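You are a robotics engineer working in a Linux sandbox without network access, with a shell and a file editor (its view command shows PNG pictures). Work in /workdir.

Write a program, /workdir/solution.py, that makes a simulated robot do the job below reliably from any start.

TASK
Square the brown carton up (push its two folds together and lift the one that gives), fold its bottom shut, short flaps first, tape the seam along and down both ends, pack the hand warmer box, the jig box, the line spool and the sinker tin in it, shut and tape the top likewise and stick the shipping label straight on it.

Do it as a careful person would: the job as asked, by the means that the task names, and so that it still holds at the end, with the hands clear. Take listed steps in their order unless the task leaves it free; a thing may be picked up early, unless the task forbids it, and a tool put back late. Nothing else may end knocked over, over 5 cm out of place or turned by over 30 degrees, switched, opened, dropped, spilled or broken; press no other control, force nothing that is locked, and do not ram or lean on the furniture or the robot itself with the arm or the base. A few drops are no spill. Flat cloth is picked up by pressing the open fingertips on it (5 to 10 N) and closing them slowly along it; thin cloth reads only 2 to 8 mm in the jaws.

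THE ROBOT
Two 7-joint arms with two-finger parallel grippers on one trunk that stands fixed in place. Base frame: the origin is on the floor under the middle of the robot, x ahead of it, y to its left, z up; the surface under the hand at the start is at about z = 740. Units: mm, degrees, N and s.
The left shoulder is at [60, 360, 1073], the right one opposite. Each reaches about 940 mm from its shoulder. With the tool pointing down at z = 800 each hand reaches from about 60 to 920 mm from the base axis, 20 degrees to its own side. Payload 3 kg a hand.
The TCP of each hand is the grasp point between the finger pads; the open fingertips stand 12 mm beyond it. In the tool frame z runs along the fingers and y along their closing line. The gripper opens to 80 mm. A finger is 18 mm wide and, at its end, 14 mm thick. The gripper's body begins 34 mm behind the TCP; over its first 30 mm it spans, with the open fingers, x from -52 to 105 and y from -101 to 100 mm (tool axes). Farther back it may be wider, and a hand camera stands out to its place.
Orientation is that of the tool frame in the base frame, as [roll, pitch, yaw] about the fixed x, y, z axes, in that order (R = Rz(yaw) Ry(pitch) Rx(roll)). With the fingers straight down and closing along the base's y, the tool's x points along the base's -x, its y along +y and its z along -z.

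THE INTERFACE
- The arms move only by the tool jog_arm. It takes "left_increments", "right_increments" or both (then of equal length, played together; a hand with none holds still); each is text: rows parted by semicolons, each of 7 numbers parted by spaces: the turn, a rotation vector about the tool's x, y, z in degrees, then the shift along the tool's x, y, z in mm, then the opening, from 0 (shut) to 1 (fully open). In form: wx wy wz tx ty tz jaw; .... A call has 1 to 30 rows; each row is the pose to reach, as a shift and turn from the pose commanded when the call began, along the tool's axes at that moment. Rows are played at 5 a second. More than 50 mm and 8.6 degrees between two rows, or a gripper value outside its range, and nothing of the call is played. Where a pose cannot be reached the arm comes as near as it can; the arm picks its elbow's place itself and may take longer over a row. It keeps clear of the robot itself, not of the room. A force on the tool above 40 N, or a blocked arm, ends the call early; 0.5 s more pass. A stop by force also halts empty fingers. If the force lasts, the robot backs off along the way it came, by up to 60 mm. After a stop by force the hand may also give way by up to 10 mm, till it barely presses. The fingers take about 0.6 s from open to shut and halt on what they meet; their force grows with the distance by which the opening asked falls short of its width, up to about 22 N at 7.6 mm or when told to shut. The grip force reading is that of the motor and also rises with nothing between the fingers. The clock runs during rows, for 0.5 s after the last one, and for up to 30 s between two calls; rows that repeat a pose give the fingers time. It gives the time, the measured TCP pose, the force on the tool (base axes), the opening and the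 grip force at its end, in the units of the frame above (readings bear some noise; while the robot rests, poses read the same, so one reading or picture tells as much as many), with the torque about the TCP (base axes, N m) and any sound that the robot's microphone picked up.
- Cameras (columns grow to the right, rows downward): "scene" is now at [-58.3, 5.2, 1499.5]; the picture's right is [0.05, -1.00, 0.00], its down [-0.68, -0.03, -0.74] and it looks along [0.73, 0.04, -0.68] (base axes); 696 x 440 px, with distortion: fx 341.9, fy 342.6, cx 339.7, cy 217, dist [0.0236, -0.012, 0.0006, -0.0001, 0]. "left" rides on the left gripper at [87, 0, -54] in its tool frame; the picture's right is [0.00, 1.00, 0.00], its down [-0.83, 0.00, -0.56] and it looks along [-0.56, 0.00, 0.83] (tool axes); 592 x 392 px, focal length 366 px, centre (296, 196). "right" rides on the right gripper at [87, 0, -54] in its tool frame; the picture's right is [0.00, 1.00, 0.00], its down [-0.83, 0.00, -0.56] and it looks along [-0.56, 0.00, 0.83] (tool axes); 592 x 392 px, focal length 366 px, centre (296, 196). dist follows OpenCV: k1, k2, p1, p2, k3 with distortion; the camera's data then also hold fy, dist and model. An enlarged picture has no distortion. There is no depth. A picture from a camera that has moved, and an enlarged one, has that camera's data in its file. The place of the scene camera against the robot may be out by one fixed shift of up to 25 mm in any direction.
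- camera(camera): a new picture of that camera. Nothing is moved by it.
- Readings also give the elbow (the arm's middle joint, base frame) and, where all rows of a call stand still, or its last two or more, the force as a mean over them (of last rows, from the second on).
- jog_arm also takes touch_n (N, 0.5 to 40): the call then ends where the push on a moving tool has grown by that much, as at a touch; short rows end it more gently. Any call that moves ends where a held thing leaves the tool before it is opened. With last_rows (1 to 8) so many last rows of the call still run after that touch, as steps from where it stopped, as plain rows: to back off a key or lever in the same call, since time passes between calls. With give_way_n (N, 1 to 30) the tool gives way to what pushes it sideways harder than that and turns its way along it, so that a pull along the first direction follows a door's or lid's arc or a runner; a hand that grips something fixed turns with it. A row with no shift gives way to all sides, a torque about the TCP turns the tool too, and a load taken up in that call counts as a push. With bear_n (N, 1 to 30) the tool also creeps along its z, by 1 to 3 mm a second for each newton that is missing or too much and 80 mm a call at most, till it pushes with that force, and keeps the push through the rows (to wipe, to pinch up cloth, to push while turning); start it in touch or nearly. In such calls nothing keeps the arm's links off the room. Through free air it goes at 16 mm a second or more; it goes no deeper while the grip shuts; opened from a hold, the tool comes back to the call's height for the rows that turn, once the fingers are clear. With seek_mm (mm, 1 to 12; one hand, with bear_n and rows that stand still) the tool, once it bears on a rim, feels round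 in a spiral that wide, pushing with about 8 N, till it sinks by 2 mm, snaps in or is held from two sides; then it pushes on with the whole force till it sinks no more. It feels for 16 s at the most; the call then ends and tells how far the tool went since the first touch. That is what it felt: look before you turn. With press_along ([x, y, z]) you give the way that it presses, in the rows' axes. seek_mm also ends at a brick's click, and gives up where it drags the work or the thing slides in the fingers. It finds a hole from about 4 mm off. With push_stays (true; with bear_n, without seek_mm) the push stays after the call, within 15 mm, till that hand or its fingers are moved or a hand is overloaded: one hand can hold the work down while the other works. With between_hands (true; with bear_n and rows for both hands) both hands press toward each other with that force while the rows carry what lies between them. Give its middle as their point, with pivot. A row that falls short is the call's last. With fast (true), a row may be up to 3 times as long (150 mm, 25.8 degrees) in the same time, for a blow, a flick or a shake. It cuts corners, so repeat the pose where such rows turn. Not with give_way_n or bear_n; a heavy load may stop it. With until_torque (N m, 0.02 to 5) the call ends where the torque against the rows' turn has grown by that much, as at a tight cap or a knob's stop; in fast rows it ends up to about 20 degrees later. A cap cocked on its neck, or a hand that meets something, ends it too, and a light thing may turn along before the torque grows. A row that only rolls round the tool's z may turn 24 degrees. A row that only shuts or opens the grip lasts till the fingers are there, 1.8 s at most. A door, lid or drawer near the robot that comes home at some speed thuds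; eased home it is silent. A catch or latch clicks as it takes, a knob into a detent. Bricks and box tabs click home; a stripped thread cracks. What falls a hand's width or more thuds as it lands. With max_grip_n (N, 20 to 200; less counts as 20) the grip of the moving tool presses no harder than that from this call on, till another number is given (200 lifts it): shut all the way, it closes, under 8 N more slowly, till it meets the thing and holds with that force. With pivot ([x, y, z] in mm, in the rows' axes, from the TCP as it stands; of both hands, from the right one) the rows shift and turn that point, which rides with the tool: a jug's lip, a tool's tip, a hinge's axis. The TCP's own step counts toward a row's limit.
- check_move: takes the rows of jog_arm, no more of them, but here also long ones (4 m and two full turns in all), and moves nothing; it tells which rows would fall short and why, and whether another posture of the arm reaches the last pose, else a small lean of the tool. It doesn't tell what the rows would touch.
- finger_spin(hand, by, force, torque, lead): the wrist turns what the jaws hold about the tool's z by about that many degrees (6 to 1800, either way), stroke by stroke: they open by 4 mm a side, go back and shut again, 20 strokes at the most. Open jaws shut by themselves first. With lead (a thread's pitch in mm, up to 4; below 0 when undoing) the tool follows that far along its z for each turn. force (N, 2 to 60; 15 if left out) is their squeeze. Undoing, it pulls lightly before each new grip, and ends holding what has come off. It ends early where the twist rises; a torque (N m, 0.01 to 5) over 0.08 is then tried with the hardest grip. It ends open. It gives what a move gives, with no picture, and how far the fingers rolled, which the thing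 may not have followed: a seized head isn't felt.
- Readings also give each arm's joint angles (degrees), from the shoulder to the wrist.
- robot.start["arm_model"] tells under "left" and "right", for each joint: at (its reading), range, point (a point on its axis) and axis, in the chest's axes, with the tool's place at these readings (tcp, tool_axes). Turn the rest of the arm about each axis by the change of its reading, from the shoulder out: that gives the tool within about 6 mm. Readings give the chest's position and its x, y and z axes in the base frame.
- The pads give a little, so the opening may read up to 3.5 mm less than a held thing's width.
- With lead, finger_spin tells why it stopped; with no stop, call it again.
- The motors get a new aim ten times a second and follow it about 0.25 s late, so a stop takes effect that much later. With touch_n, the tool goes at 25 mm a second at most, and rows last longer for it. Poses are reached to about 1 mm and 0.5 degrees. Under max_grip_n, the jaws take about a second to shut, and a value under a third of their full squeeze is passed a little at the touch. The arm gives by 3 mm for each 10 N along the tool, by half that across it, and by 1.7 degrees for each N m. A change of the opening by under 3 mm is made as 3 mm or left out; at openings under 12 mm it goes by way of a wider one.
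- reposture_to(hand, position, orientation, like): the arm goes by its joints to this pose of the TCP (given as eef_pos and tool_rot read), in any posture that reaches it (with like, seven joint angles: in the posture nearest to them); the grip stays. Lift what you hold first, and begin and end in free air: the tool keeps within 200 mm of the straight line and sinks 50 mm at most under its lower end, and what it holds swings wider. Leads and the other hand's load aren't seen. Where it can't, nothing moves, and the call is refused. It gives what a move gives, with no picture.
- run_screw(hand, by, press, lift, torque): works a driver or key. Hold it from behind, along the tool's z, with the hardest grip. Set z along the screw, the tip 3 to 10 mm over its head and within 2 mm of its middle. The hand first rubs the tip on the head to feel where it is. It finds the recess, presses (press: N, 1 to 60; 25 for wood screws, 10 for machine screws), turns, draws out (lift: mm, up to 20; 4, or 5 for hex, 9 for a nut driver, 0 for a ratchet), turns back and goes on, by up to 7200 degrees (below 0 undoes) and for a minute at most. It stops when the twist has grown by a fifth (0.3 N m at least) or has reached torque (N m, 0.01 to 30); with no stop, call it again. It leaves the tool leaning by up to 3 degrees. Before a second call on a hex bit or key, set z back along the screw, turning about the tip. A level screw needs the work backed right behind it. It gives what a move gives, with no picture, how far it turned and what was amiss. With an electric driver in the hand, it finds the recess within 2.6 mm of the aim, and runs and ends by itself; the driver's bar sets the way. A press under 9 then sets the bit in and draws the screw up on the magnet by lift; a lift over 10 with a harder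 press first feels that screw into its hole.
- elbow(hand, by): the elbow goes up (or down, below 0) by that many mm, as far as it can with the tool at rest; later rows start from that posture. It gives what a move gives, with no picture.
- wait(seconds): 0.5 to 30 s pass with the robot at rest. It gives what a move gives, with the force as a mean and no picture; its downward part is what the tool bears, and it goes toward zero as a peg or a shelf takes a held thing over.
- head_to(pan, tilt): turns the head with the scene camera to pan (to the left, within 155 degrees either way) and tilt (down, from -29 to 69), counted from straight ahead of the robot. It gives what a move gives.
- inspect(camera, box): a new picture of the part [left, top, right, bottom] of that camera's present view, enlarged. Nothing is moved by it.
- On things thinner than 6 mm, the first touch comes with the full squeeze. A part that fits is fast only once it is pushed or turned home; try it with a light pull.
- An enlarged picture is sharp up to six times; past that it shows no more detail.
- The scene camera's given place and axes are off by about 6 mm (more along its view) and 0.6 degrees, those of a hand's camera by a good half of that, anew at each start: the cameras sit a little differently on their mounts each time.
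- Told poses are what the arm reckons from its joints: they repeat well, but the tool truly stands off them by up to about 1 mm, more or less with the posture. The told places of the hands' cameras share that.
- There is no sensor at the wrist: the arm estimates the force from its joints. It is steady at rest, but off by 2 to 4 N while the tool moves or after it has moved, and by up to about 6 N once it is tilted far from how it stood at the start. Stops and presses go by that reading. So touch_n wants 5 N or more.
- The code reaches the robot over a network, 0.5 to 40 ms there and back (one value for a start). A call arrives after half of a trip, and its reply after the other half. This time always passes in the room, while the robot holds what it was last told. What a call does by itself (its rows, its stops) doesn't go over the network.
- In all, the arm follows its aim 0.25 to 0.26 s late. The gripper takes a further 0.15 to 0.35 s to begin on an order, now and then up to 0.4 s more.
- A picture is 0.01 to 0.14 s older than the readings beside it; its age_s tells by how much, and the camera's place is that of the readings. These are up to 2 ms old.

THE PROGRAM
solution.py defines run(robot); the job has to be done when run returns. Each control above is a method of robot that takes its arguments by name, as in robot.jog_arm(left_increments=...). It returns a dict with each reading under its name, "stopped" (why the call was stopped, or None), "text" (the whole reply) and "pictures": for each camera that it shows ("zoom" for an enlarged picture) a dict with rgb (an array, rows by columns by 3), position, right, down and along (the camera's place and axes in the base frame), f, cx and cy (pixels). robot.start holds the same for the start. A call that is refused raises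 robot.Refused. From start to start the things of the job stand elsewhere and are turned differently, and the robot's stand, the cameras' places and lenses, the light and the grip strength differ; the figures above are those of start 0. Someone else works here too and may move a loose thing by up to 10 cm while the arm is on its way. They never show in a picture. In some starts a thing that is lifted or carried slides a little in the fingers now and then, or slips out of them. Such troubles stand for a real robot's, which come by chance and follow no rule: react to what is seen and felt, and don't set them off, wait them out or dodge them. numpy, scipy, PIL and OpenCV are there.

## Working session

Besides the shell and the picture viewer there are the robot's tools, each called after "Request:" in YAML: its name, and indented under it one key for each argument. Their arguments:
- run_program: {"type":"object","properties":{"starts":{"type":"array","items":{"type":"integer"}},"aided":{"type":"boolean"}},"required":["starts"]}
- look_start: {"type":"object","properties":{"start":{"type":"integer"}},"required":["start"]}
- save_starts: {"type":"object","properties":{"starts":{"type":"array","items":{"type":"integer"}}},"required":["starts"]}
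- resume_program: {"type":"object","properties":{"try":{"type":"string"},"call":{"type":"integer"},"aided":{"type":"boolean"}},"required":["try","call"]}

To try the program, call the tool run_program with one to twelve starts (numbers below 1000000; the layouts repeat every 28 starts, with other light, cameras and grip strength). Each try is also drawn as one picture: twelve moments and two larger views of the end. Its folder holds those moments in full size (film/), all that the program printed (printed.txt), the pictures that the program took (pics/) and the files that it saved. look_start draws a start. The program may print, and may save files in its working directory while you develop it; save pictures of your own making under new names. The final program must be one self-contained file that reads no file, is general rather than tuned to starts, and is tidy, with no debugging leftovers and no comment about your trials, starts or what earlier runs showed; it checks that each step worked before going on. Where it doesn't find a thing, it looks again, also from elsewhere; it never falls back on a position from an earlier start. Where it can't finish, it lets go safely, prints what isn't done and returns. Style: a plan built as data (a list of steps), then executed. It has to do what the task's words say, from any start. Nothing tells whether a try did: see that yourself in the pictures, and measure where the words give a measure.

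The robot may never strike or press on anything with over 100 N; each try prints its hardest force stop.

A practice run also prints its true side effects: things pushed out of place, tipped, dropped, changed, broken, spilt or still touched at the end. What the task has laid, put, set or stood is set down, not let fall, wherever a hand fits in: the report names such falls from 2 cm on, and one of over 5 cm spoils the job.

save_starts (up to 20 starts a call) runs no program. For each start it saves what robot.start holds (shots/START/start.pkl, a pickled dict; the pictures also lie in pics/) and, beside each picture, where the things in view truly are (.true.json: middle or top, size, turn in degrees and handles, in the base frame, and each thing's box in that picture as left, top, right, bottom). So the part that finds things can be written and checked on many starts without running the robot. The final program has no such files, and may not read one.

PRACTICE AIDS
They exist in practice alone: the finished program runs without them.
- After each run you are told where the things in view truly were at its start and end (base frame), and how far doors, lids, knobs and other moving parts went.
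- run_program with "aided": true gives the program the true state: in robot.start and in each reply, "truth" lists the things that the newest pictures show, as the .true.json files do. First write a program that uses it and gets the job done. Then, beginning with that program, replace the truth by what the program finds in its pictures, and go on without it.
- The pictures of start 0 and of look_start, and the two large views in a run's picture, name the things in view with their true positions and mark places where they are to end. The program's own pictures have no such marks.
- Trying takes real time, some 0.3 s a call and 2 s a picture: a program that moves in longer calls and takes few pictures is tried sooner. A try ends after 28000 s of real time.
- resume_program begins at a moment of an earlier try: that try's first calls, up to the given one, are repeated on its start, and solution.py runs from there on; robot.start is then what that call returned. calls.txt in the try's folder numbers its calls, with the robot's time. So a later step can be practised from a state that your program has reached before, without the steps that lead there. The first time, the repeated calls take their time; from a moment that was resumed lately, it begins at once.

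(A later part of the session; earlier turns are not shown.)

```bash
cd /workdir; cat src/a_core.py
```

```text
"""Square up, tape, pack, shut and label a carton with a two-armed robot.

Units are mm, degrees and N, in the robot's base frame. The job is the list PLAN at the end.
"""
import contextlib
import copy
import itertools
import math
from typing import NamedTuple

import cv2
import numpy as np
from scipy.optimize import least_squares, minimize
from scipy.spatial.transform import Rotation

# ---------------------------------------------------------------- geometry

X, Y, Z = np.eye(3)
HANDS = ("left", "right")
TABLE = 740.0


class Trouble(Exception):
    """A step did not go as it should."""


def vec(*values):
    return np.array(values, float)


def unit(v):
    return np.asarray(v, float) / np.linalg.norm(v)


def sind(angle):
    return math.sin(math.radians(angle))


def cosd(angle):
    return math.cos(math.radians(angle))


def wrap(angle, period=360.0):
    return (angle + period / 2) % period - period / 2


def heading(angle):
    return vec(cosd(angle), sind(angle), 0)


def bearing(v):
    return math.degrees(math.atan2(v[1], v[0]))


def rot(axis, angle):
    return Rotation.from_rotvec(unit(axis) * math.radians(angle)).as_matrix()


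def rots(axis, radians):
    return Rotation.from_rotvec(np.outer(radians, axis)).as_matrix()


def angle_between(first, second):
    return math.degrees(Rotation.from_matrix(first.T @ second).magnitude())


def frame(z, x=None, y=None):
    """Axes with the given z and with x (or y) as near as can be to the given one."""
    z = unit(z)
    x = unit(np.cross(y, z) if x is None else x - z * (x @ z))
    return np.column_stack([x, np.cross(z, x), z])


DOWN = frame(-Z, y=Y)


class Pose(NamedTuple):
    """A tool pose; a jaw of None keeps the opening."""
    p: np.ndarray
    R: np.ndarray
    jaw: float = None

    def moved(self, shift):
        return self._replace(p=self.p + shift)

    def raised(self, height):
        return self.moved(Z * height)

    def backed(self, distance):
        return self.moved(-self.R[:, 2] * distance)

    def opened(self, jaw):
        return self._replace(jaw=jaw)


class Box(NamedTuple):
    centre: np.ndarray
    R: np.ndarray
    half: np.ndarray

    def distance(self, points):
        beyond = np.abs((points - self.centre) @ self.R) - self.half
        return np.linalg.norm(np.maximum(beyond, 0), axis=-1)

    def corners(self):
        signs = np.array(list(itertools.product((-1, 1), repeat=3)))
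        return self.centre + (signs * self.half) @ self.R.T


def box_round(points, R):
    low, high = (points @ R).min(0), (points @ R).max(0)
    return Box(R @ (low + high) / 2, R, (high - low) / 2)


def standing_box(xy, yaw, length, width, height):
    return Box(vec(xy[0], xy[1], TABLE + height / 2), rot(Z, yaw), vec(length, width, height) / 2)


CAMERA = Pose(vec(87, 0, -54), frame(vec(-0.562, 0, 0.827), x=Y))


def look_pose(target, yaw, distance=400.0, slant=15.0):
    """The hand's pose from which its camera looks at a point."""
    axes = frame(heading(yaw) * sind(slant) - Z * cosd(slant), x=heading(yaw + 90))
    R = axes @ CAMERA.R.T
    return Pose(target - axes[:, 2] * distance - R @ CAMERA.p, R)


def between(start, end, step, turn):
    """Poses from start (left out) to end, at most step and turn apart."""
    spin = Rotation.from_matrix(start.R.T @ end.R).as_rotvec()
    count = max(1, math.ceil(np.linalg.norm(end.p - start.p) / step),
                math.ceil(math.degrees(np.linalg.norm(spin)) / turn))
    jaw = start.jaw if end.jaw is None else end.jaw
    return [Pose(start.p + (end.p - start.p) * k,
                 start.R @ Rotation.from_rotvec(spin * k).as_matrix(), jaw)
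            for k in np.arange(1, count + 1) / count]


# ---------------------------------------------------------------- the arms as a model

LIMITS = np.array([[-164, 164], [-99, 99], [-164, 164], [6, 174],
                   [-164, 164], [-33, 179], [-209, 119]], float)


def rod(start, end, radius):
    """A row of balls (x, y, z, radius)."""
    count = int(math.dist(start, end) / radius) + 2
    return np.column_stack([np.linspace(start, end, count), np.full(count, radius)])


LINK_BALLS = [
    rod((0, 0, 120), (0, 0, 316), 65),
    np.vstack([rod((0, -50, 0), (0, 50, 0), 62), rod((-82.5, 0, 60), (-82.5, 0, 270), 56)]),
    np.vstack([rod((0, 0, -110), (0, 0, 0), 62), rod((0, -40, 0), (0, 40, 0), 52)]),
    np.vstack([rod((0, 0, 0), (-88, 0, 0), 52), rod((-88, 0, -35), (-88, 0, 55), 48)])]
LINK_COUNT = sum(map(len, LINK_BALLS))


def hand_balls(jaw):
    side = 40 * jaw + 7
    return np.vstack([
        rod((0, -80, -55), (0, 80, -55), 23), rod((0, -75, -85), (0, 75, -85), 26),
        rod((30, 0, -70), (88, 0, -64), 19), rod((-36, 0, -58), (-36, 0, -70), 18),
        rod((0, side, -30), (0, side, 3), 10), rod((0, -side, -30), (0, -side, 3), 10)])


def placed(balls, p, R):
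    return np.column_stack([p + balls[:, :3] @ R.T, balls[:, 3]])


class Arm:
    """Kinematics of one arm; joint angles come in rows of seven."""

    def __init__(self, hand):
        self.side = 1 if hand == "right" else -1
        self.signs = vec(self.side, 1, self.side, 1, self.side, 1, self.side)
        self.shoulder = vec(60, -360 * self.side, 1073)

    def chain(self, joints):
        """Frames of the upper arm, the forearm, the two wrist links and the tool."""
        q = np.radians(np.atleast_2d(joints)) * self.signs
        shoulder = np.tile(self.shoulder, (len(q), 1))
        upper = rots(Z, q[:, 0]) @ rots(Y, q[:, 1]) @ rots(Z, q[:, 2])
        elbow = shoulder + upper @ vec(82.5, 0, 316)
        fore = upper @ rots(Y, q[:, 3])
        wrist = elbow + fore @ vec(-82.5, 0, 384)
        rolled = fore @ rots(Z, q[:, 4])
        bent = rolled @ rots(Y, q[:, 5])
        return [(shoulder, upper), (elbow, fore), (wrist, rolled), (wrist, bent),
                (wrist + bent @ vec(-88, 0, 207), bent @ rots(Z, q[:, 6]))]

    def tool(self, joints):
        p, R = self.chain(joints)[-1]
        return Pose(p[0], R[0])

    def balls(self, joints, tool_balls):
        """Centres (postures x balls x 3) and radii of balls that cover the arm."""
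        parts = LINK_BALLS + [tool_balls]
        centres = [p[:, None] + part[:, :3] @ R.transpose(0, 2, 1)
                   for (p, R), part in zip(self.chain(joints), parts)]
        return np.concatenate(centres, 1), np.concatenate([part[:, 3] for part in parts])

    def ease(self, joints):
        """Degrees left to a joint limit, a stretched arm, a straight wrist or a low elbow."""
        q = np.atleast_2d(joints)
        (shoulder, _), (elbow, _), (wrist, _) = self.chain(q)[:3]
        along = wrist - shoulder
        along /= np.linalg.norm(along, axis=1)[:, None]
        out, up = elbow - shoulder, Z - along * along[:, 2:]
        swivel = np.degrees(np.arctan2((np.cross(up, out) * along).sum(1), (up * out).sum(1)))
        swivel *= self.side
        return np.min([np.minimum(q - LIMITS[:, 0], LIMITS[:, 1] - q).min(1), q[:, 3] - 30,
                       q[:, 5] * 1.3 + 2, (95 - swivel) * 0.6, (swivel + 65) * 0.6], axis=0)

    def postures(self, pose, step=3):
        """All the joint angles that reach a pose, in steps of the last joint."""
        q7 = np.radians(np.arange(*LIMITS[6], step)) * self.side
        bent = pose.R @ rots(Z, -q7)
        reach = pose.p - bent @ vec(-88, 0, 207) - self.shoulder
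        a, b = math.hypot(82.5, 316), math.hypot(82.5, 384)
        with np.errstate(invalid="ignore"):
            q4 = np.arccos(((reach ** 2).sum(1) - a * a - b * b) / (2 * a * b))
            q4 += math.atan2(82.5, 316) + math.atan2(82.5, 384)
            across = 82.5 * np.cos(q4) - 316 * np.sin(q4) - 82.5
            ahead = 82.5 * np.sin(q4) + 316 * np.cos(q4) + 384
            seen = np.einsum("nji,nj->ni", bent, reach)
            q5 = np.arcsin(-seen[:, 1] / across)
        keep = np.tile(np.flatnonzero(np.isfinite(q5)), 2)
        if not len(keep):
            return np.zeros((0, 7))
        q5 = np.where(np.arange(len(keep)) < len(keep) / 2, q5[keep], np.pi - q5[keep])
        q4, q7, seen = q4[keep], q7[keep], seen[keep]
        q6 = np.arctan2(across[keep] * np.cos(q5), ahead[keep]) - np.arctan2(seen[:, 0], seen[:, 2])
        upper = bent[keep] @ rots(Y, -q6) @ rots(Z, -q5) @ rots(Y, -q4)
        q1 = np.arctan2(upper[:, 1, 2], upper[:, 0, 2])
        q2 = np.arccos(np.clip(upper[:, 2, 2], -1, 1))
        q3 = np.arctan2(upper[:, 2, 1], -upper[:, 2, 0])
        back = np.abs(q1) > np.pi / 2
        q = np.degrees([q1 + np.pi * back, np.where(back, -q2, q2), q3 + np.pi * back, q4, q5, q6])
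        q = np.column_stack([wrap(q.T), np.degrees(q7)]) * self.signs
        return q[self.ease(q) > 0]

    def follow(self, joints, poses):
        """Tracks (postures x poses x 7) of least joint motion through poses, and their misses."""
        q = np.array(np.atleast_2d(joints), float)
        tracks, miss = [q], np.zeros(len(q))
        for start, end in zip(poses, poses[1:]):
            for pose in between(start, end, 20, 5) + [end]:
                (shoulder, upper), (elbow, fore), (wrist, rolled), (_, bent), (p, R) = self.chain(q)
                turn = np.radians(q[:, 0]) * self.side
                axes = np.stack([np.tile(Z, (len(q), 1)),
                                 np.column_stack([-np.sin(turn), np.cos(turn), 0 * turn]),
                                 upper[:, :, 2], fore[:, :, 1], fore[:, :, 2], rolled[:, :, 1],
                                 bent[:, :, 2]], 1) * self.signs[:, None]
                levers = p[:, None] - np.stack([shoulder] * 3 + [elbow, wrist, wrist, p], 1)
                jac = np.concatenate([np.cross(axes, levers) / 300, axes], 2)
                spin = Rotation.from_matrix(pose.R @ R.transpose(0, 2, 1)).as_rotvec()
                error = np.concatenate([(pose.p - p) / 300, spin], 1)
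                normal = jac.transpose(0, 2, 1) @ jac + 1e-3 * np.eye(6)
                q = q + np.degrees(jac @ np.linalg.solve(normal, error[..., None]))[..., 0]
            miss = np.maximum(miss, np.abs(error).max(1) * 300)
            tracks.append(q)
        return np.stack(tracks, 1), miss


ARMS = {hand: Arm(hand) for hand in HANDS}
ROOM = [Box(vec(-90, 0, 1000), np.eye(3), vec(130, 150, 620)),
        Box(vec(1400, 0, 1200), np.eye(3), vec(270, 2000, 800)),
        Box(vec(900, 1030, 500), np.eye(3), vec(500, 500, 450)),
        Box(vec(900, -1500, 500), np.eye(3), vec(500, 500, 450))]


def other(hand):
    return HANDS[hand == "left"]


def clearances(centres, radii, boxes):
    """Gaps (... x obstacles) from sets of balls to the table and to each box."""
    gaps = [centres[..., 2] - TABLE] + [box.distance(centres) for box in boxes]
    return np.stack([(gap - radii).min(-1) for gap in gaps], -1)


def gap_to(balls, boxes):
    return min(((box.distance(balls[:, :3]) - balls[:, 3]).min() for box in boxes), default=math.inf)


def ball_gap(first, first_radii, second, second_radii):
    squares = ((first ** 2).sum(-1)[..., None] + (second ** 2).sum(-1)[..., None, :]
               - 2 * first @ np.swapaxes(second, -1, -2))
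    return (np.sqrt(np.maximum(squares, 0)) - first_radii[:, None] - second_radii).min((-1, -2))


def joint_line(start, end, step=3.0):
    return np.linspace(start, end, int(np.abs(end - start).max() / step) + 2)


def search_path(start, goal, free, rng):
    """A list of postures joined by free lines in joint space, or None."""
    trees = [([start], [None]), ([goal], [None])]

    def grow(tree, target, reach):
        nodes, parents = tree
        near = int(np.linalg.norm(np.array(nodes) - target, axis=1).argmin())
        way = target - nodes[near]
        node = nodes[near] + way * min(1, reach / max(np.abs(way).max(), 1e-9))
        if not free(nodes[near], node):
            return False
        nodes.append(node)
        parents.append(near)
        return True

    def branch(tree):
        index, way = len(tree[0]) - 1, []
        while index is not None:
            way.append(tree[0][index])
            index = tree[1][index]
        return way

    for attempt in range(1500):
        grown, joined = trees[attempt % 2], trees[1 - attempt % 2]
        target = start + (goal - start) * rng.random() + rng.normal(0, 15 + attempt / 25, 7)
        target = np.clip(target, LIMITS[:, 0] + 8, LIMITS[:, 1] - 8)
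        if grow(grown, target, 40) and grow(joined, grown[0][-1], 400):
            way = branch(trees[0])[::-1] + branch(trees[1])[1:]
            break
    else:
        return None
    short = [start]
    while len(way) > 1:
        way = way[next(k for k in range(len(way) - 1, 0, -1) if k == 1 or free(way[0], way[k])):]
        short.append(way[0])
    return short


# ---------------------------------------------------------------- moving the robot

class Mover:
    """Plays poses on the robot, and plans postures and free paths among known obstacles."""

    def __init__(self, robot):
        self.robot = robot
        self.last = robot.start
        self.heard = []
        self.obstacles = {}
        self.load = dict.fromkeys(HANDS)
        self.aim = {hand: self.measured(hand).opened(min(1.0, self.gap(hand) / 80)) for hand in HANDS}
        self.rng = np.random.default_rng(0)

    def measured(self, hand):
        R = Rotation.from_euler("xyz", self.last[hand + "_tool_rot"], degrees=True).as_matrix()
        return Pose(vec(*self.last[hand + "_eef_pos"]), R)

    def joints(self, hand):
        return vec(*self.last[hand + "_joint angles"])

    def force(self, hand):
        return vec(*self.last[hand + "_contact_force"])

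    def gap(self, hand):
        return self.last[hand + "_finger_gap"]

    def note(self, reply):
        self.last = reply
        self.heard += [line for line in reply["text"].split("\n") if line.startswith("heard")]

    def settle(self, hands):
        for hand in hands:
            self.aim[hand] = self.measured(hand).opened(self.aim[hand].jaw)

    def wait(self, seconds):
        self.note(self.robot.wait(seconds=seconds))

    def move(self, step=45, turn=8, touch=None, **ways):
        """Moves hands through their poses, in step with each other; True if a touch ended it."""
        rows = {hand: [] for hand in ways}
        reached = {hand: self.aim[hand] for hand in ways}
        for poses in zip(*ways.values()):
            legs = {hand: between(reached[hand], pose, step, turn) for hand, pose in zip(ways, poses)}
            count = max(map(len, legs.values()))
            for hand, leg in legs.items():
                rows[hand] += leg + leg[-1:] * (count - len(leg))
                reached[hand] = leg[-1]
        for first in range(0, len(rows[next(iter(ways))]), 30):
            if self.play({hand: way[first:first + 30] for hand, way in rows.items()}, touch):
                return True
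        return False

    def play(self, rows, touch):
        request = {} if touch is None else {"touch_n": touch}
        for hand, way in rows.items():
            p, R, _ = self.aim[hand]
            numbers = [[*Rotation.from_matrix(R.T @ row.R).as_rotvec(degrees=True),
                        *R.T @ (row.p - p), row.jaw] for row in way]
            request[hand + "_increments"] = "; ".join(
                " ".join("%.3f" % number for number in row) for row in numbers)
        self.note(self.robot.jog_arm(**request))
        for hand, way in rows.items():
            self.aim[hand] = way[-1]
        stopped = self.last["stopped"]
        if stopped and "as much as was asked" in stopped:
            self.settle(rows)
            return True
        if stopped:
            self.settle(HANDS if "limit" in stopped else rows)
            raise Trouble(stopped.split("(the")[0])
        for hand in rows:
            slack = 8 + 0.6 * np.linalg.norm(self.force(hand))
            measured = self.measured(hand)
            if (np.linalg.norm(measured.p - self.aim[hand].p) > slack
                    or angle_between(measured.R, self.aim[hand].R) > 6):
                self.settle([hand])
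                raise Trouble("the %s hand fell short of its pose" % hand)
        return False

    def shift(self, hand, by, **options):
        return self.move(**{hand: [self.aim[hand].moved(by)]}, **options)

    def grip(self, **jaws):
        """Sets openings and gives the fingers their time."""
        if any(self.aim[hand].jaw != jaw for hand, jaw in jaws.items()):
            self.move(**{hand: [self.aim[hand].opened(jaw)] * 4 for hand, jaw in jaws.items()})

    def boxes(self, ignore=()):
        return ROOM + [box for name, boxes in self.obstacles.items() if name not in ignore
                       for box in boxes]

    def tool_balls(self, hand, jaw=None):
        balls = hand_balls(self.aim[hand].jaw if jaw is None else jaw)
        return balls if self.load[hand] is None else np.vstack([balls, self.load[hand]])

    def body(self, hand, joints=None):
        joints = self.joints(hand) if joints is None else joints
        return ARMS[hand].balls(joints, self.tool_balls(hand))

    def tracks(self, hand, poses, keep=8):
        """The best few joint tracks through poses, as (worth, margin, track)."""
        arm = ARMS[hand]
        starts = arm.postures(poses[0])
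        if not len(starts):
            return []
        tracks, miss = arm.follow(starts, poses)
        flat = tracks.reshape(-1, 7)
        centres, radii = arm.balls(flat, hand_balls(0))
        room = clearances(centres[:, :LINK_COUNT], radii[:LINK_COUNT], self.boxes()).min(-1)
        margin = np.minimum(arm.ease(flat), room - 5).reshape(len(starts), -1).min(1)
        margin -= np.maximum(miss - 3, 0) * 5
        worth = (np.minimum(margin, 22) + 0.15 * margin
                 - 0.025 * np.abs(starts - self.joints(hand)).max(1))
        return [(worth[k], margin[k], tracks[k]) for k in np.argsort(-worth)[:keep]]

    def choose(self, **ways):
        """Margin and first postures for hands that are to pass through their poses together."""
        options = {hand: self.tracks(hand, poses, 14) for hand, poses in ways.items()}
        bodies = {hand: [self.body(hand, track) for _, _, track in found]
                  for hand, found in options.items()}
        best = (-math.inf, -math.inf, None)
        for picks in itertools.product(*(range(len(found)) for found in options.values())):
            chosen = {hand: options[hand][k] for hand, k in zip(ways, picks)}
            worth = sum(option[0] for option in chosen.values())
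            margin = min(option[1] for option in chosen.values())
            if len(ways) == 2:
                (first, first_radii), (second, second_radii) = (
                    bodies[hand][k] for hand, k in zip(ways, picks))
                links = slice(LINK_COUNT)
                apart = min(ball_gap(first[:, links], first_radii[links], second, second_radii).min(),
                            ball_gap(first, first_radii, second[:, links], second_radii[links]).min())
                apart -= 35
                worth, margin = worth + min(apart, 25), min(margin, apart)
            if worth > best[0]:
                best = (worth, margin, {hand: option[2][0] for hand, option in chosen.items()})
        return best[1:]

    def path(self, hand, goal):
        """A short free path to a posture, or None."""
        start, boxes = self.joints(hand), self.boxes()
        others, other_radii = self.body(other(hand))

        def gaps(joints):
            centres, radii = self.body(hand, joints)
            apart = ball_gap(centres, radii, others[0], other_radii) - 30
            ahead = centres[:, LINK_COUNT:, 0].min(1) - 150
            return np.column_stack([clearances(centres, radii, boxes), apart, ahead])

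        ends = gaps([start, goal])
        need = np.minimum(ends, 45) - 3

        def free(first, second):
            line = joint_line(first, second)
            away = np.stack([np.abs(line - end).max(1) for end in (start, goal)])
            allowed = np.minimum(need[:, None] + 0.7 * np.maximum(away - 6, 0)[..., None], 42)
            return bool((gaps(line) >= allowed.min(0)).all())

        def length(way):
            joints = np.vstack([joint_line(a, b) for a, b in zip(way, way[1:])])
            tool = ARMS[hand].chain(joints)[-1][0]
            return 10 * len(joints) + np.linalg.norm(np.diff(tool, axis=0), axis=1).sum()

        if ends[1, -2] < -12:
            return None
        if free(start, goal):
            return [start, goal]
        ways = [search_path(start, goal, free, self.rng) for _ in range(4)]
        return min((way for way in ways if way), key=length, default=None)

    def travel(self, hand, goal):
        """Takes an arm to a posture through free air; False if there is no way."""
        for _ in range(3):
            way = self.path(hand, goal)
            if way is None:
                return False
            try:
                for first, second in zip(way, way[1:]):
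                    for joints in joint_line(first, second, 50)[1:]:
                        self.reposture(hand, joints)
                return True
            except self.robot.Refused:
                continue
        return False

    def reposture(self, hand, joints):
        pose = ARMS[hand].tool(joints)
        self.note(self.robot.reposture_to(
            hand=hand, position=pose.p.tolist(), like=joints.tolist(),
            orientation=Rotation.from_matrix(pose.R).as_euler("xyz", degrees=True).tolist()))
        self.aim[hand] = pose.opened(self.aim[hand].jaw)
        if self.last["stopped"]:
            self.settle([hand])
            raise Trouble(self.last["stopped"].split("(the")[0])

    def park(self, *hands):
        """Takes arms out to their own sides, clear of the head's view, their cameras on the work."""
        for hand in hands + hands[:-1]:
            pose = look_pose(vec(620, -40, 820), 70 * ARMS[hand].side, 680, 54)
            if np.linalg.norm(self.aim[hand].p - pose.p) > 5:
                self.travel(hand, self.choose(**{hand: [pose]})[1][hand])

    def begin(self, **ways):
        """Brings hands to their first poses, in postures from which the others can be reached."""
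        margin, postures = self.choose(**ways)
        if margin < -8:
            raise Trouble("the poses are out of reach")
        self.grip(**{hand: poses[0].jaw for hand, poses in ways.items() if poses[0].jaw is not None})
        for hand, goal in postures.items():
            if not self.travel(hand, goal):
                self.park(other(hand))
                if not self.travel(hand, goal):
                    raise Trouble("there is no free way for the %s hand" % hand)
        for hand, poses in ways.items():
            if np.linalg.norm(self.aim[hand].p - poses[0].p) > 1:
                if not self.travel(hand, postures[hand]):
                    raise Trouble("there is no free way for the %s hand" % hand)

    def perform(self, script, ready=False):
        """Plays a script: a list of dicts, each the arguments of a move, or a wait."""
        if not ready:
            self.begin(**outline(script))
            script = script[1:]
        for line in script:
            if "wait" in line:
                self.wait(line["wait"])
            else:
                self.move(**line)


def outline(script):
    """A few poses of each hand that stand for a script; its first line holds the first poses."""
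    ways = {hand: list(poses) for hand, poses in script[0].items()}
    for line in script[1:]:
        count = max(len(line.get(hand, ())) for hand in HANDS)
        for k in sorted({round(k) for k in np.linspace(0, count - 1, 2 + count // 4)} if count else ()):
            for hand, way in ways.items():
                way.append(line[hand][k] if hand in line else way[-1])
    return ways


def sweep(script):
    """The balls that the hands pass through in a script."""
    return np.vstack([placed(hand_balls(pose.jaw), pose.p, pose.R)
                      for line in script for hand in HANDS for pose in line.get(hand, ())])


def footprint(box):
    """Low balls that cover the ground under a box."""
    spans = [np.linspace(-half, half, int(half / 12) + 2) for half in box.half[:2] - 10]
    points = box.centre + np.array(list(itertools.product(*spans, [0]))) @ box.R.T
    return np.column_stack([points[:, :2], np.tile((TABLE + 15, 14), (len(points), 1))])
```

```bash
cd /workdir; cat src/b_things.py
```

```text
# ---------------------------------------------------------------- the things and their sizes

HALF_LENGTH, HALF_WIDTH = 103.5, 78.5
LONG_CREASE, SHORT_CREASE, FLAP = 51.0, 47.0, 76.0
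LYING, INVERTED, UPRIGHT = TABLE + 78.5, TABLE + 126.0, TABLE + 52.0
LABEL_HEIGHT, LABEL_LENGTH, LABEL_WIDTH = TABLE + 75.0, 114.0, 76.0
LABEL_FREE, LABEL_OFFSET = 98.0, 30.0


class Spot(NamedTuple):
    """Where a thing is: its middle and its turn about the vertical."""
    p: np.ndarray
    yaw: float

    @property
    def along(self):
        return heading(self.yaw)

    @property
    def across(self):
        return heading(self.yaw - 90)

    def at(self, along=0.0, across=0.0, up=0.0):
        return self.p + self.along * along + self.across * across + Z * up

    def level(self, z):
        return self._replace(p=vec(self.p[0], self.p[1], z))

    def toward(self, end, share):
        return Spot(self.p + (end.p - self.p) * share, self.yaw + (end.yaw - self.yaw) * share)


class Item(NamedTuple):
    length: float
    width: float
    height: float
    round: bool
    colour: str
    row: int


# The items are packed in two rows, each of a box and a round thing.
ITEMS = {"hand warmer box": Item(80, 52, 34, False, "orange", 0),
         "jig box": Item(85, 50, 26, False, "green", 1),
         "line spool": Item(54, 54, 24, True, "yellow", 0),
         "sinker tin": Item(49, 49, 28, True, "red", 1)}
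GRIP_DEPTH = 12.0

# The tape gun's frame: x from the handle to the roller, z along the roller's axis.
ROLLER, ROLLER_RADIUS = vec(141.5, -50.5, 0), 12.0
GUN_GRASP = Pose(vec(-48, -18, 8), frame(vec(sind(32), 0, -cosd(32)), y=-Y))
GUN_BALLS = np.vstack([rod((-140, -18, 0), (-20, -18, 0), 19), rod((100, -28, 0), ROLLER, 22),
                       [(37 + 28 * cosd(a), 7.5 + 28 * sind(a), 0, 30) for a in range(0, 360, 45)]])


def gun_boxes(gun):
    parts = [(-87, -18, 0, 134, 24, 46), (120, -35, 0, 68, 56, 58)]
    parts += [(37, 7.5, turn, 102, 44, 58) for turn in (0, 45, 90, 135)]
    return [standing_box(gun.at(x, -y), gun.yaw + turn, *size) for x, y, turn, *size in parts]


def feeder_boxes(feeder):
    return [standing_box(feeder.p, feeder.yaw, 118, 120, 75)]


def label_boxes(label):
    return [Box(label.p, rot(Z, label.yaw), vec(LABEL_LENGTH, LABEL_WIDTH, 2) / 2)]


def item_boxes(item, spot):
    if item.round:
        return [standing_box(spot.p, yaw, item.length * 0.92, item.width * 0.4, item.height)
                for yaw in (0, 45, 90, 135)]
    return [standing_box(spot.p, spot.yaw, item.length, item.width, item.height)]


def flat_box(flat):
    return standing_box(flat.at(-75), flat.yaw, 354, 254, 12)


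def lying_box(carton):
    return standing_box(carton.p, carton.yaw, 207, 254, 157)


def carton_box(carton, flaps=FLAP, spread=0.0):
    height = carton.p[2] + LONG_CREASE + flaps - TABLE
    return standing_box(carton.p, carton.yaw, 207 + 2 * spread, 157 + 2 * spread, height)


# ---------------------------------------------------------------- scripts of poses

def together(pairs, **options):
    left, right = zip(*pairs)
    return dict(left=list(left), right=list(right), **options)


def fold_block(flat, offset, lean, back=0.0, up=0.0):
    """The left fingertips on the table against the flat carton's left fold."""
    R = frame(-Z * cosd(lean) - flat.along * sind(lean), x=flat.along)
    tip = flat.at(102 + back, offset, 4 + up + 18 * (sind(lean) - sind(12)))
    return Pose(tip - R @ vec(-9, 0, 12), R, 0.75)


def fold_lift(flat, offset, angle, back=0.0, up=0.0):
    """The right hand's outer pad on the right fold, as that swings up about its crease."""
    R = frame(-Z * cosd(10) + flat.along * sind(10), y=flat.along)
    lower = np.interp(angle, [15, 30, 55, 75, 90], [0, 4, 7, 12, 14])
    tip = flat.at(-100 - 150 * cosd(angle) - back, offset, 9.2 + 150 * sind(angle) - lower + up)
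    return Pose(tip - R @ vec(0, -40, 12), R, 1.0)


def approach_folds(flat, offset, first):
    def both(up):
        return fold_block(flat, offset, 12, 8, up), fold_lift(flat, offset, first, 10, up)
    return [together([both(110)]), together([both(15)]), together([both(0)], step=6),
            dict(left=[fold_block(flat, offset, 12)], step=4)]


def raise_fold(flat, pushed, offset, first):
    """Swings the walls past square and holds them, so that they stay square when let go."""
    def both(angle):
        lean = np.interp(angle, [30, 70], [12, 25])
        return (fold_block(flat, offset, lean, max(0, angle - 78) * 1.3, max(0, angle - 95) * 3),
                lift(angle))

    def lift(angle, **options):
        return fold_lift(pushed, offset, angle, **options)
    return [together([both(a) for a in np.linspace(first, first + 12, 9)]),
            together([both(a) for a in np.linspace(first + 12, 105, 17)[1:]]),
            dict(left=[fold_block(flat, offset, 25, 130, 200)]),
            dict(right=[lift(a) for a in np.linspace(105, 138, 6)]), dict(wait=25),
            dict(right=[lift(a) for a in np.linspace(138, 80, 10)] + [lift(80, back=10, up=70)])]


def stand_script(start, end):
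    """Pinches the upper long flap of the lying carton and stands it with that end up."""
    def held(share, up, jaw=0.0):
        carton, pitch = start.toward(end, share), 90 * share
        out = -carton.across * cosd(pitch) + Z * sind(pitch)
        side = carton.across * sind(pitch) + Z * cosd(pitch)
        R = frame(-out * cosd(20) - carton.along * sind(20), x=-carton.along)
        crease = carton.p + side * 76.75 + out * LONG_CREASE + Z * up
        sag = rot(carton.along, 3 * share)
        return Pose(crease + sag @ out * 60, sag @ R, jaw)
    near = held(0, 0, 0.5)
    swing = [held(s, 40 + 30 * math.sin(math.pi * s)) for s in np.linspace(0, 1, 16)]
    return [dict(right=[near.moved(Z * 40 - start.across * 70)]),
            dict(right=[near.moved(-start.across * 45), near], step=15),
            dict(right=[held(0, 0)] * 4), dict(right=[held(0, 40)], step=8), dict(right=swing),
            dict(right=[held(1, 12)], step=10), dict(right=[held(1, -1)], step=3),
            dict(right=[held(1, -1, 0.4)] * 4), dict(right=[held(1, 70, 0.4)])]


def tumble_script(start, end):
    """Takes the inverted carton between the fingertips of both hands and lays it on its side."""
    def both(share, half, up=0.0):
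        carton = start.toward(end, share)._replace(yaw=start.toward(end, min(1, 2 * share)).yaw)
        roll = rot(carton.along, 90 * share)
        middle = carton.p + roll @ (Z * 15 - carton.across * 35) + Z * up
        lean = roll @ (carton.across * sind(65) - Z * cosd(65))
        poses = []
        for push, tilt in ((-carton.along, 2), (carton.along, 11)):
            R = frame(push * cosd(tilt) + lean * sind(tilt), x=-lean)
            poses.append(Pose(middle - push * half - R @ vec(9, 0, 12), R, 0.4))
        return poses
    swing = [both(s, 98, 15 + 50 * math.sin(math.pi * s)) for s in np.linspace(0, 1, 16)]
    return [together([both(0, 145, 40)]), together([both(0, 130)]), together([both(0, 110)], step=8),
            together([both(0, 98)], step=3), together([both(0, 98, 15)], step=8), together(swing),
            together([both(1, 98)], step=4), together([both(1, 115)], step=5),
            together([both(1, 145, 30), both(1, 150, 130)])]


def on_flap(crease, inward, angle, radius, R, gap):
    """Open jaws with the inner finger on the outside of a flap; angles count inward."""
    edge = inward * sind(angle) + Z * cosd(angle)
    normal = Z * sind(angle) - inward * cosd(angle)
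    inner = R[:, 1] * np.sign(R[:, 1] @ inward)
    reach = np.interp(angle, [-40, -10], [16, 0])
    lowest = min((R @ vec(x, 0, 12 - reach) + inner * y) @ normal for x in (-9, 9) for y in (40, 54))
    tip = R[:, 2] * (12 - reach) + inner * (40 + 14 * np.clip(0.5 - 2.5 * (inner @ normal), 0, 1))
    radius = np.interp(angle, [-25, 0], [FLAP, radius])
    sideways = np.cross(edge, normal)
    return Pose(crease + edge * (radius - tip @ edge) + normal * (3.5 + gap - lowest)
                - sideways * (tip @ sideways), R, 1.0)


def short_flaps_script(carton, first=0.0):
    """Folds the short flaps well past flat and holds them, so that they spring back to flat."""
    def both(angle, gap=0.0, up=0.0):
        lean = np.interp(angle, [-40, 0, 60, 100, 145], [12, 20, 25, 22, 6])
        return [on_flap(carton.at(100 * side, 0, SHORT_CREASE + up), -carton.along * side, angle,
                        np.interp(angle, [0, 90], [44, 42]),
                        frame(-carton.along * side * sind(lean) - Z * cosd(lean), y=carton.along), gap)
                for side in (1, -1)]
    return [together([both(first, 20, 70)]),
            together([both(first, 15)] + [both(a) for a in np.arange(first - 6, 151, 6)]),
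            dict(wait=20),
            together([both(a) for a in np.linspace(150, 75, 8)] + [both(75, 20, 80)])]


def leaning_apart(carton, side, lean=30.0):
    """Tool axes over a long flap; the two hands lean away from each other along the seam."""
    down = -carton.across * side * sind(10) - Z * cosd(10)
    return frame(down * cosd(lean) - carton.along * side * sind(lean), x=carton.along * side)


def long_flaps_script(carton, first=0.0):
    """Folds the long flaps, the far one with the left hand."""
    def both(angle, gap=0.0, up=0.0):
        return [on_flap(carton.at(2 * side, 75 * side, LONG_CREASE + up), -carton.across * side, angle,
                        np.interp(angle, [0, 90], [56, 50]), leaning_apart(carton, side), gap)
                for side in (1, -1)]
    return [together([both(first, 20, 70)]),
            together([both(first, 15)] + [both(a) for a in np.linspace(first - 6, 94, 26)]),
            dict(wait=25),
            together([both(a) for a in np.linspace(94, 45, 6)] + [both(45, 20, 70)])]


def spread_script(carton, long, most):
    """Bends a pair of flaps outward from inside, so that a hand can reach down between them."""
    def both(angle, gap=0.0, up=0.0):
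        poses = []
        for side in (1, -1):
            if long:
                out, R = carton.across * side, leaning_apart(carton, side, 37)
                apart = np.interp(angle, [0, 15, 30], [4, 1, -2])
                crease = carton.at(apart * side, 75 * side, LONG_CREASE + up)
            else:
                out, crease = carton.along * side, carton.at(100 * side, 0, SHORT_CREASE + up)
                R = frame(-Z * cosd(12) - out * sind(12), x=out)
            edge, normal = out * sind(angle) + Z * cosd(angle), Z * sind(angle) - out * cosd(angle)
            lowest = min((R @ vec(x, y, 0)) @ normal for x in (-9, 9) for y in (-14, 14))
            poses.append(Pose(crease + edge * 56 + normal * (gap - lowest) - R[:, 2] * 12, R, 0.0))
        return poses
    return [together([both(0, 10, 70)]), together([both(0, 10)], step=20),
            together([both(a) for a in np.linspace(-5, most, 16)]), dict(wait=12),
            together([both(a) for a in np.linspace(most, 20, 6)] + [both(20, 0, 90)])]


def top_press(carton, along, across, R, jaw, up=0.0):
    """The lowest corner of the fingertips at a place on the shut carton."""
    lowest = min((R @ vec(x, y, 0))[2] for x in (-9, 9) for y in (-14, 14))
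    return Pose(carton.at(along, across, 53 + up - lowest) - R[:, 2] * 12, R, jaw)


def seam_hold(carton, up):
    """Open jaws across the seam, a finger on each long flap."""
    R = frame(-Z * cosd(16) - carton.along * sind(16), x=carton.along)
    return top_press(carton, 62, 0, R, 0.6, up)


def side_hold(carton, up):
    """Shut fingers on the far long flap, beside the roller's track."""
    down = (-Z * cosd(30) - carton.along * sind(30)) * cosd(34) - carton.across * sind(34)
    return top_press(carton, 65, 57, frame(down, x=carton.across), 0.0, up)


def gun_pose(carton, grasp, along, up, lean, push=(0.0, 0.0)):
    """The hand's pose for a place of the roller's axis over the seam, pressed on by push."""
    R = frame(np.cross(Z, carton.along), x=carton.along * sind(lean) - Z * cosd(lean))
    lever = R @ (ROLLER - grasp.p)
    force = carton.along * push[0] + Z * push[1]
    give = force * 0.22 + np.cross(np.cross(lever, force), lever) * 2.97e-5
    return Pose(carton.at(along, 0, 53 + up) - lever + give, R @ grasp.R, 0.0)


END, TAIL, FIRST_LEAN, LAST_LEAN = HALF_LENGTH + ROLLER_RADIUS, -47.0, -5.0, -62.0


def tape_start_script(carton, grasp):
    def gun(*place):
        return gun_pose(carton, grasp, *place)
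    return [dict(left=[seam_hold(carton, 90)], right=[gun(-END - 45, TAIL + 20, FIRST_LEAN)]),
            dict(left=[seam_hold(carton, 10)], step=15), dict(left=[seam_hold(carton, -6)], step=4),
            dict(right=[gun(-END - 18, TAIL, FIRST_LEAN)], step=20),
            dict(right=[gun(-END, TAIL, FIRST_LEAN, (6, 0))], step=4)]


def tape_run_script(carton, grasp):
    """Rolls up one end, along the seam and down the other end, then tips the blade in.

    After a line with bear, the roller's push in that direction is to be felt and set right."""
    def gun(*place):
        return gun_pose(carton, grasp, *place)

    def corner(side, angles, lean):
        """Round the long flaps' ends, and round the end wall's rim, which lies a little lower."""
        poses = []
        for angle in angles:
            out = vec(side * sind(angle), cosd(angle))
            edge = vec(side * 100, 0) if angle < 60 else vec(side * HALF_LENGTH, -6)
            poses.append(gun(*(edge + ROLLER_RADIUS * out), lean, -7 * out))
        return poses

    def seam(start, end):
        return [gun(s, ROLLER_RADIUS, np.interp(s, [-50, 100], [FIRST_LEAN, LAST_LEAN]), (0, -8))
                for s in np.linspace(start, end, round((end - start) / 7) + 1)[1:]]
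    return [dict(right=[gun(-END, z, FIRST_LEAN, (5, 0)) for z in np.linspace(TAIL, -10, 8)]),
            dict(right=corner(-1, (90, 75, 61, 59, 45, 30, 15, 0), FIRST_LEAN) + seam(-100, -94), bear=-Z),
            dict(right=seam(-94, -75), bear=-Z), dict(right=seam(-75, -50), bear=-Z),
            dict(left=[seam_hold(carton, 25)], step=10), dict(left=[side_hold(carton, 25)]),
            dict(left=[side_hold(carton, 8)], step=8), dict(left=[side_hold(carton, -9)], step=3),
            *[dict(right=seam(start, start + 25), bear=-Z) for start in (-50, -25, 0)],
            dict(right=seam(25, 95)),
            *[dict(right=corner(1, angles, LAST_LEAN), bear=-carton.along * sind(angles[-1]) - Z * cosd(angles[-1]))
              for angles in ((0, 15, 30, 45), (59, 61, 70), (80, 90))],
            dict(right=[gun(END, z, LAST_LEAN, (-8, 0)) for z in np.linspace(-9, TAIL + 1, 9)]),
            dict(right=[gun(END, TAIL, lean, (-4, 0)) for lean in (-52, -44, -38)], turn=2),
            dict(right=[gun(END + 35, TAIL, -45)], step=5),
            dict(left=[side_hold(carton, 30).moved(carton.across * 10),
                       side_hold(carton, 130).moved(carton.across * 70)])]


def slid(grasp, along, up, pitch):
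    """A hold on the gun after that has slid and tipped between the jaws."""
    return Pose(grasp.p + vec(along, 0, up), rot(Y, pitch) @ grasp.R)


def gun_load(grasp):
    return placed(GUN_BALLS, -grasp.R.T @ grasp.p, grasp.R.T)


def gun_grasp_pose(gun, grasp):
    R = rot(Z, gun.yaw)
    return Pose(gun.p + R @ grasp.p, R @ grasp.R)


def slide_script(start, end, lean):
    """Takes the standing carton by its ends and slides it over the table."""
    def both(share, half, up=0.0):
        carton, poses = start.toward(end, share), []
        for side in (1, -1):
            inward = -carton.along * side
            R = frame(inward * sind(lean) - Z * cosd(lean), x=Z if lean > 60 else -Z)
            corner = vec(9 * np.sign(R[:, 0] @ inward), 0, 12)
            poses.append(Pose(carton.at(half * side, 0, 20 + up) - R @ corner, R, 0.75))
        return poses
    return [together([both(0, 150, 110)]), together([both(0, 135)]), together([both(0, 112)], step=8),
            together([both(0, 100.5)], step=3), together([both(s, 100.5) for s in (0.5, 1)], step=8, turn=3),
            together([both(1, 120)], step=6), together([both(1, 150, 20), both(1, 160, 130)])]


def item_grasp(item, spot, turn, roll):
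    """The hand over an item, closing across it, with the fingertips a little below its top."""
    R = rot(Z, spot.yaw + turn) @ rot(X, roll) @ DOWN
    return Pose(spot.at(up=item.height / 2 - GRIP_DEPTH) - R[:, 2] * 12, R, min(1.0, (item.width + 24) / 80))


def item_load(item):
    reach, z = (item.length - item.width) / 2, item.height / 2 - GRIP_DEPTH + 12
    return rod((-reach, 0, z), (reach, 0, z), item.width / 2 + 6)


def packing_pose(carton, item):
    """The hand, turned along the carton's diagonal and leaning, as it lets go of an item."""
    along, left, yaw, pitch, roll, fall = (7, 39, -62, 21, 17, 22) if item.round else (49, -15, 115, 24, -19, 25)
    place = carton._replace(yaw=carton.yaw + 180 * item.row)
    R = rot(Z, place.yaw + yaw) @ rot(X, roll) @ rot(Y, pitch) @ DOWN
    middle = place.at(along, -left, item.height / 2 + fall - 45)
    return Pose(middle - R[:, 2] * (item.height / 2 - GRIP_DEPTH + 12), R, 0.0)


def packing_script(carton, item):
    pose = packing_pose(carton, item)
    return [dict(left=[pose.raised(150)]), dict(left=[pose.raised(40)], step=20), dict(left=[pose], step=3, touch=7)]


def label_pose(tip, ahead, tilt, side, jaw):
    """The hand with one finger over and one under the label's end; side tells where its camera is."""
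    R = frame(ahead * cosd(tilt) - Z * sind(tilt), x=np.cross(Z, ahead) * side)
    return Pose(tip - R[:, 2] * 12, R, jaw)


def peel_script(label, side):
    """Pinches the end of the label that stands out of the feeder and peels it off upward."""
    near = label_pose(label.at(15 - LABEL_LENGTH / 2, 0, 4), label.along, 44, side, 0.35)
    pinch = zip((5, 10, 14, 18, 22, 25, 26, 26), (0.35, 0.3, 0.2, 0.1, 0, 0, 0, 0))
    shut = near.opened(0.0)
    return [dict(left=[near.backed(60).raised(50)]), dict(left=[near.backed(20)], step=20),
            dict(left=[near], step=5), dict(left=[near.raised(up).opened(jaw) for up, jaw in pinch]),
            dict(left=[shut.moved(label.along * 10 + Z * 60)], step=5),
            dict(left=[shut.moved(label.along * -20 + Z * 200)], step=10)]


def held_label(along, aside, turn, droop=0.0):
    """The label's middle and axes in the hand's frame; its z goes toward the free end."""
    R = rot(X, droop) @ rot(Y, turn)
    return Pose(vec(aside, 0, 12) + R[:, 2] * (LABEL_FREE - LABEL_LENGTH / 2 + along), R)


def label_laid(carton, side, hold, slope):
    """The hand with the label's free end on the carton and the label at a slope."""
    end = carton.at(-LABEL_LENGTH / 2, LABEL_OFFSET, 53)
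    tip = end + (carton.along * cosd(slope) + Z * sind(slope)) * LABEL_FREE
    p, R, _ = label_pose(tip, -carton.along, 38, side, 0.0)
    held = held_label(*hold)
    return Pose(p + R @ (held_label(0, 0, 0).p - held.R.T @ held.p), R @ held.R.T, 0.0)


def dab(carton, along, up, jaw):
    R = frame(carton.along * sind(20) - Z * cosd(20), x=-carton.along)
    return top_press(carton, along, LABEL_OFFSET, R, jaw, up)


def lay_script(carton, side, hold=(0, 0, 0)):
    """Sets the label's free end down, lowers the rest, and holds it there while the fingers let go."""
    high, low = (label_laid(carton, side, hold, slope) for slope in (47, 20))
    return [dict(left=[high.raised(60)], right=[dab(carton, -110, 110, 0.45)]),
            dict(left=[high.raised(6)], step=10), dict(left=[high.raised(-2)], step=2),
            dict(left=[label_laid(carton, side, hold, slope) for slope in np.linspace(44, 20, 9)]),
            dict(right=[dab(carton, -42, 25, 0.45)], step=25), dict(right=[dab(carton, -42, -3, 0.45)], step=4),
            dict(left=[low.opened(0.3)] * 4), dict(left=[low.opened(0.3).moved(carton.along * 40)], step=4),
            dict(left=[low.opened(0.3).moved(carton.along * 140 + Z * 120)])]


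def dab_script(carton):
    """Presses the label on, place by place from its fast end; wiping would drag the carton along."""
    script = [dict(right=[dab(carton, -42, 14, 0.45)])]
    for jaw, places in ((0.45, (-25, -8, 9, 26, 42, 52)), (0.0, (52, 35, 18, 0, -18, -35, -52)), (0.45, (-52,))):
        script.append(dict(right=[dab(carton, places[0], 14, jaw)] * 4))
        script.append(dict(right=[dab(carton, along, up, jaw) for along in places
                                  for up in (14, 4, -3, -3, -3, 14)]))
    return script + [dict(right=[dab(carton, -60, 120, 0.45)])]
```

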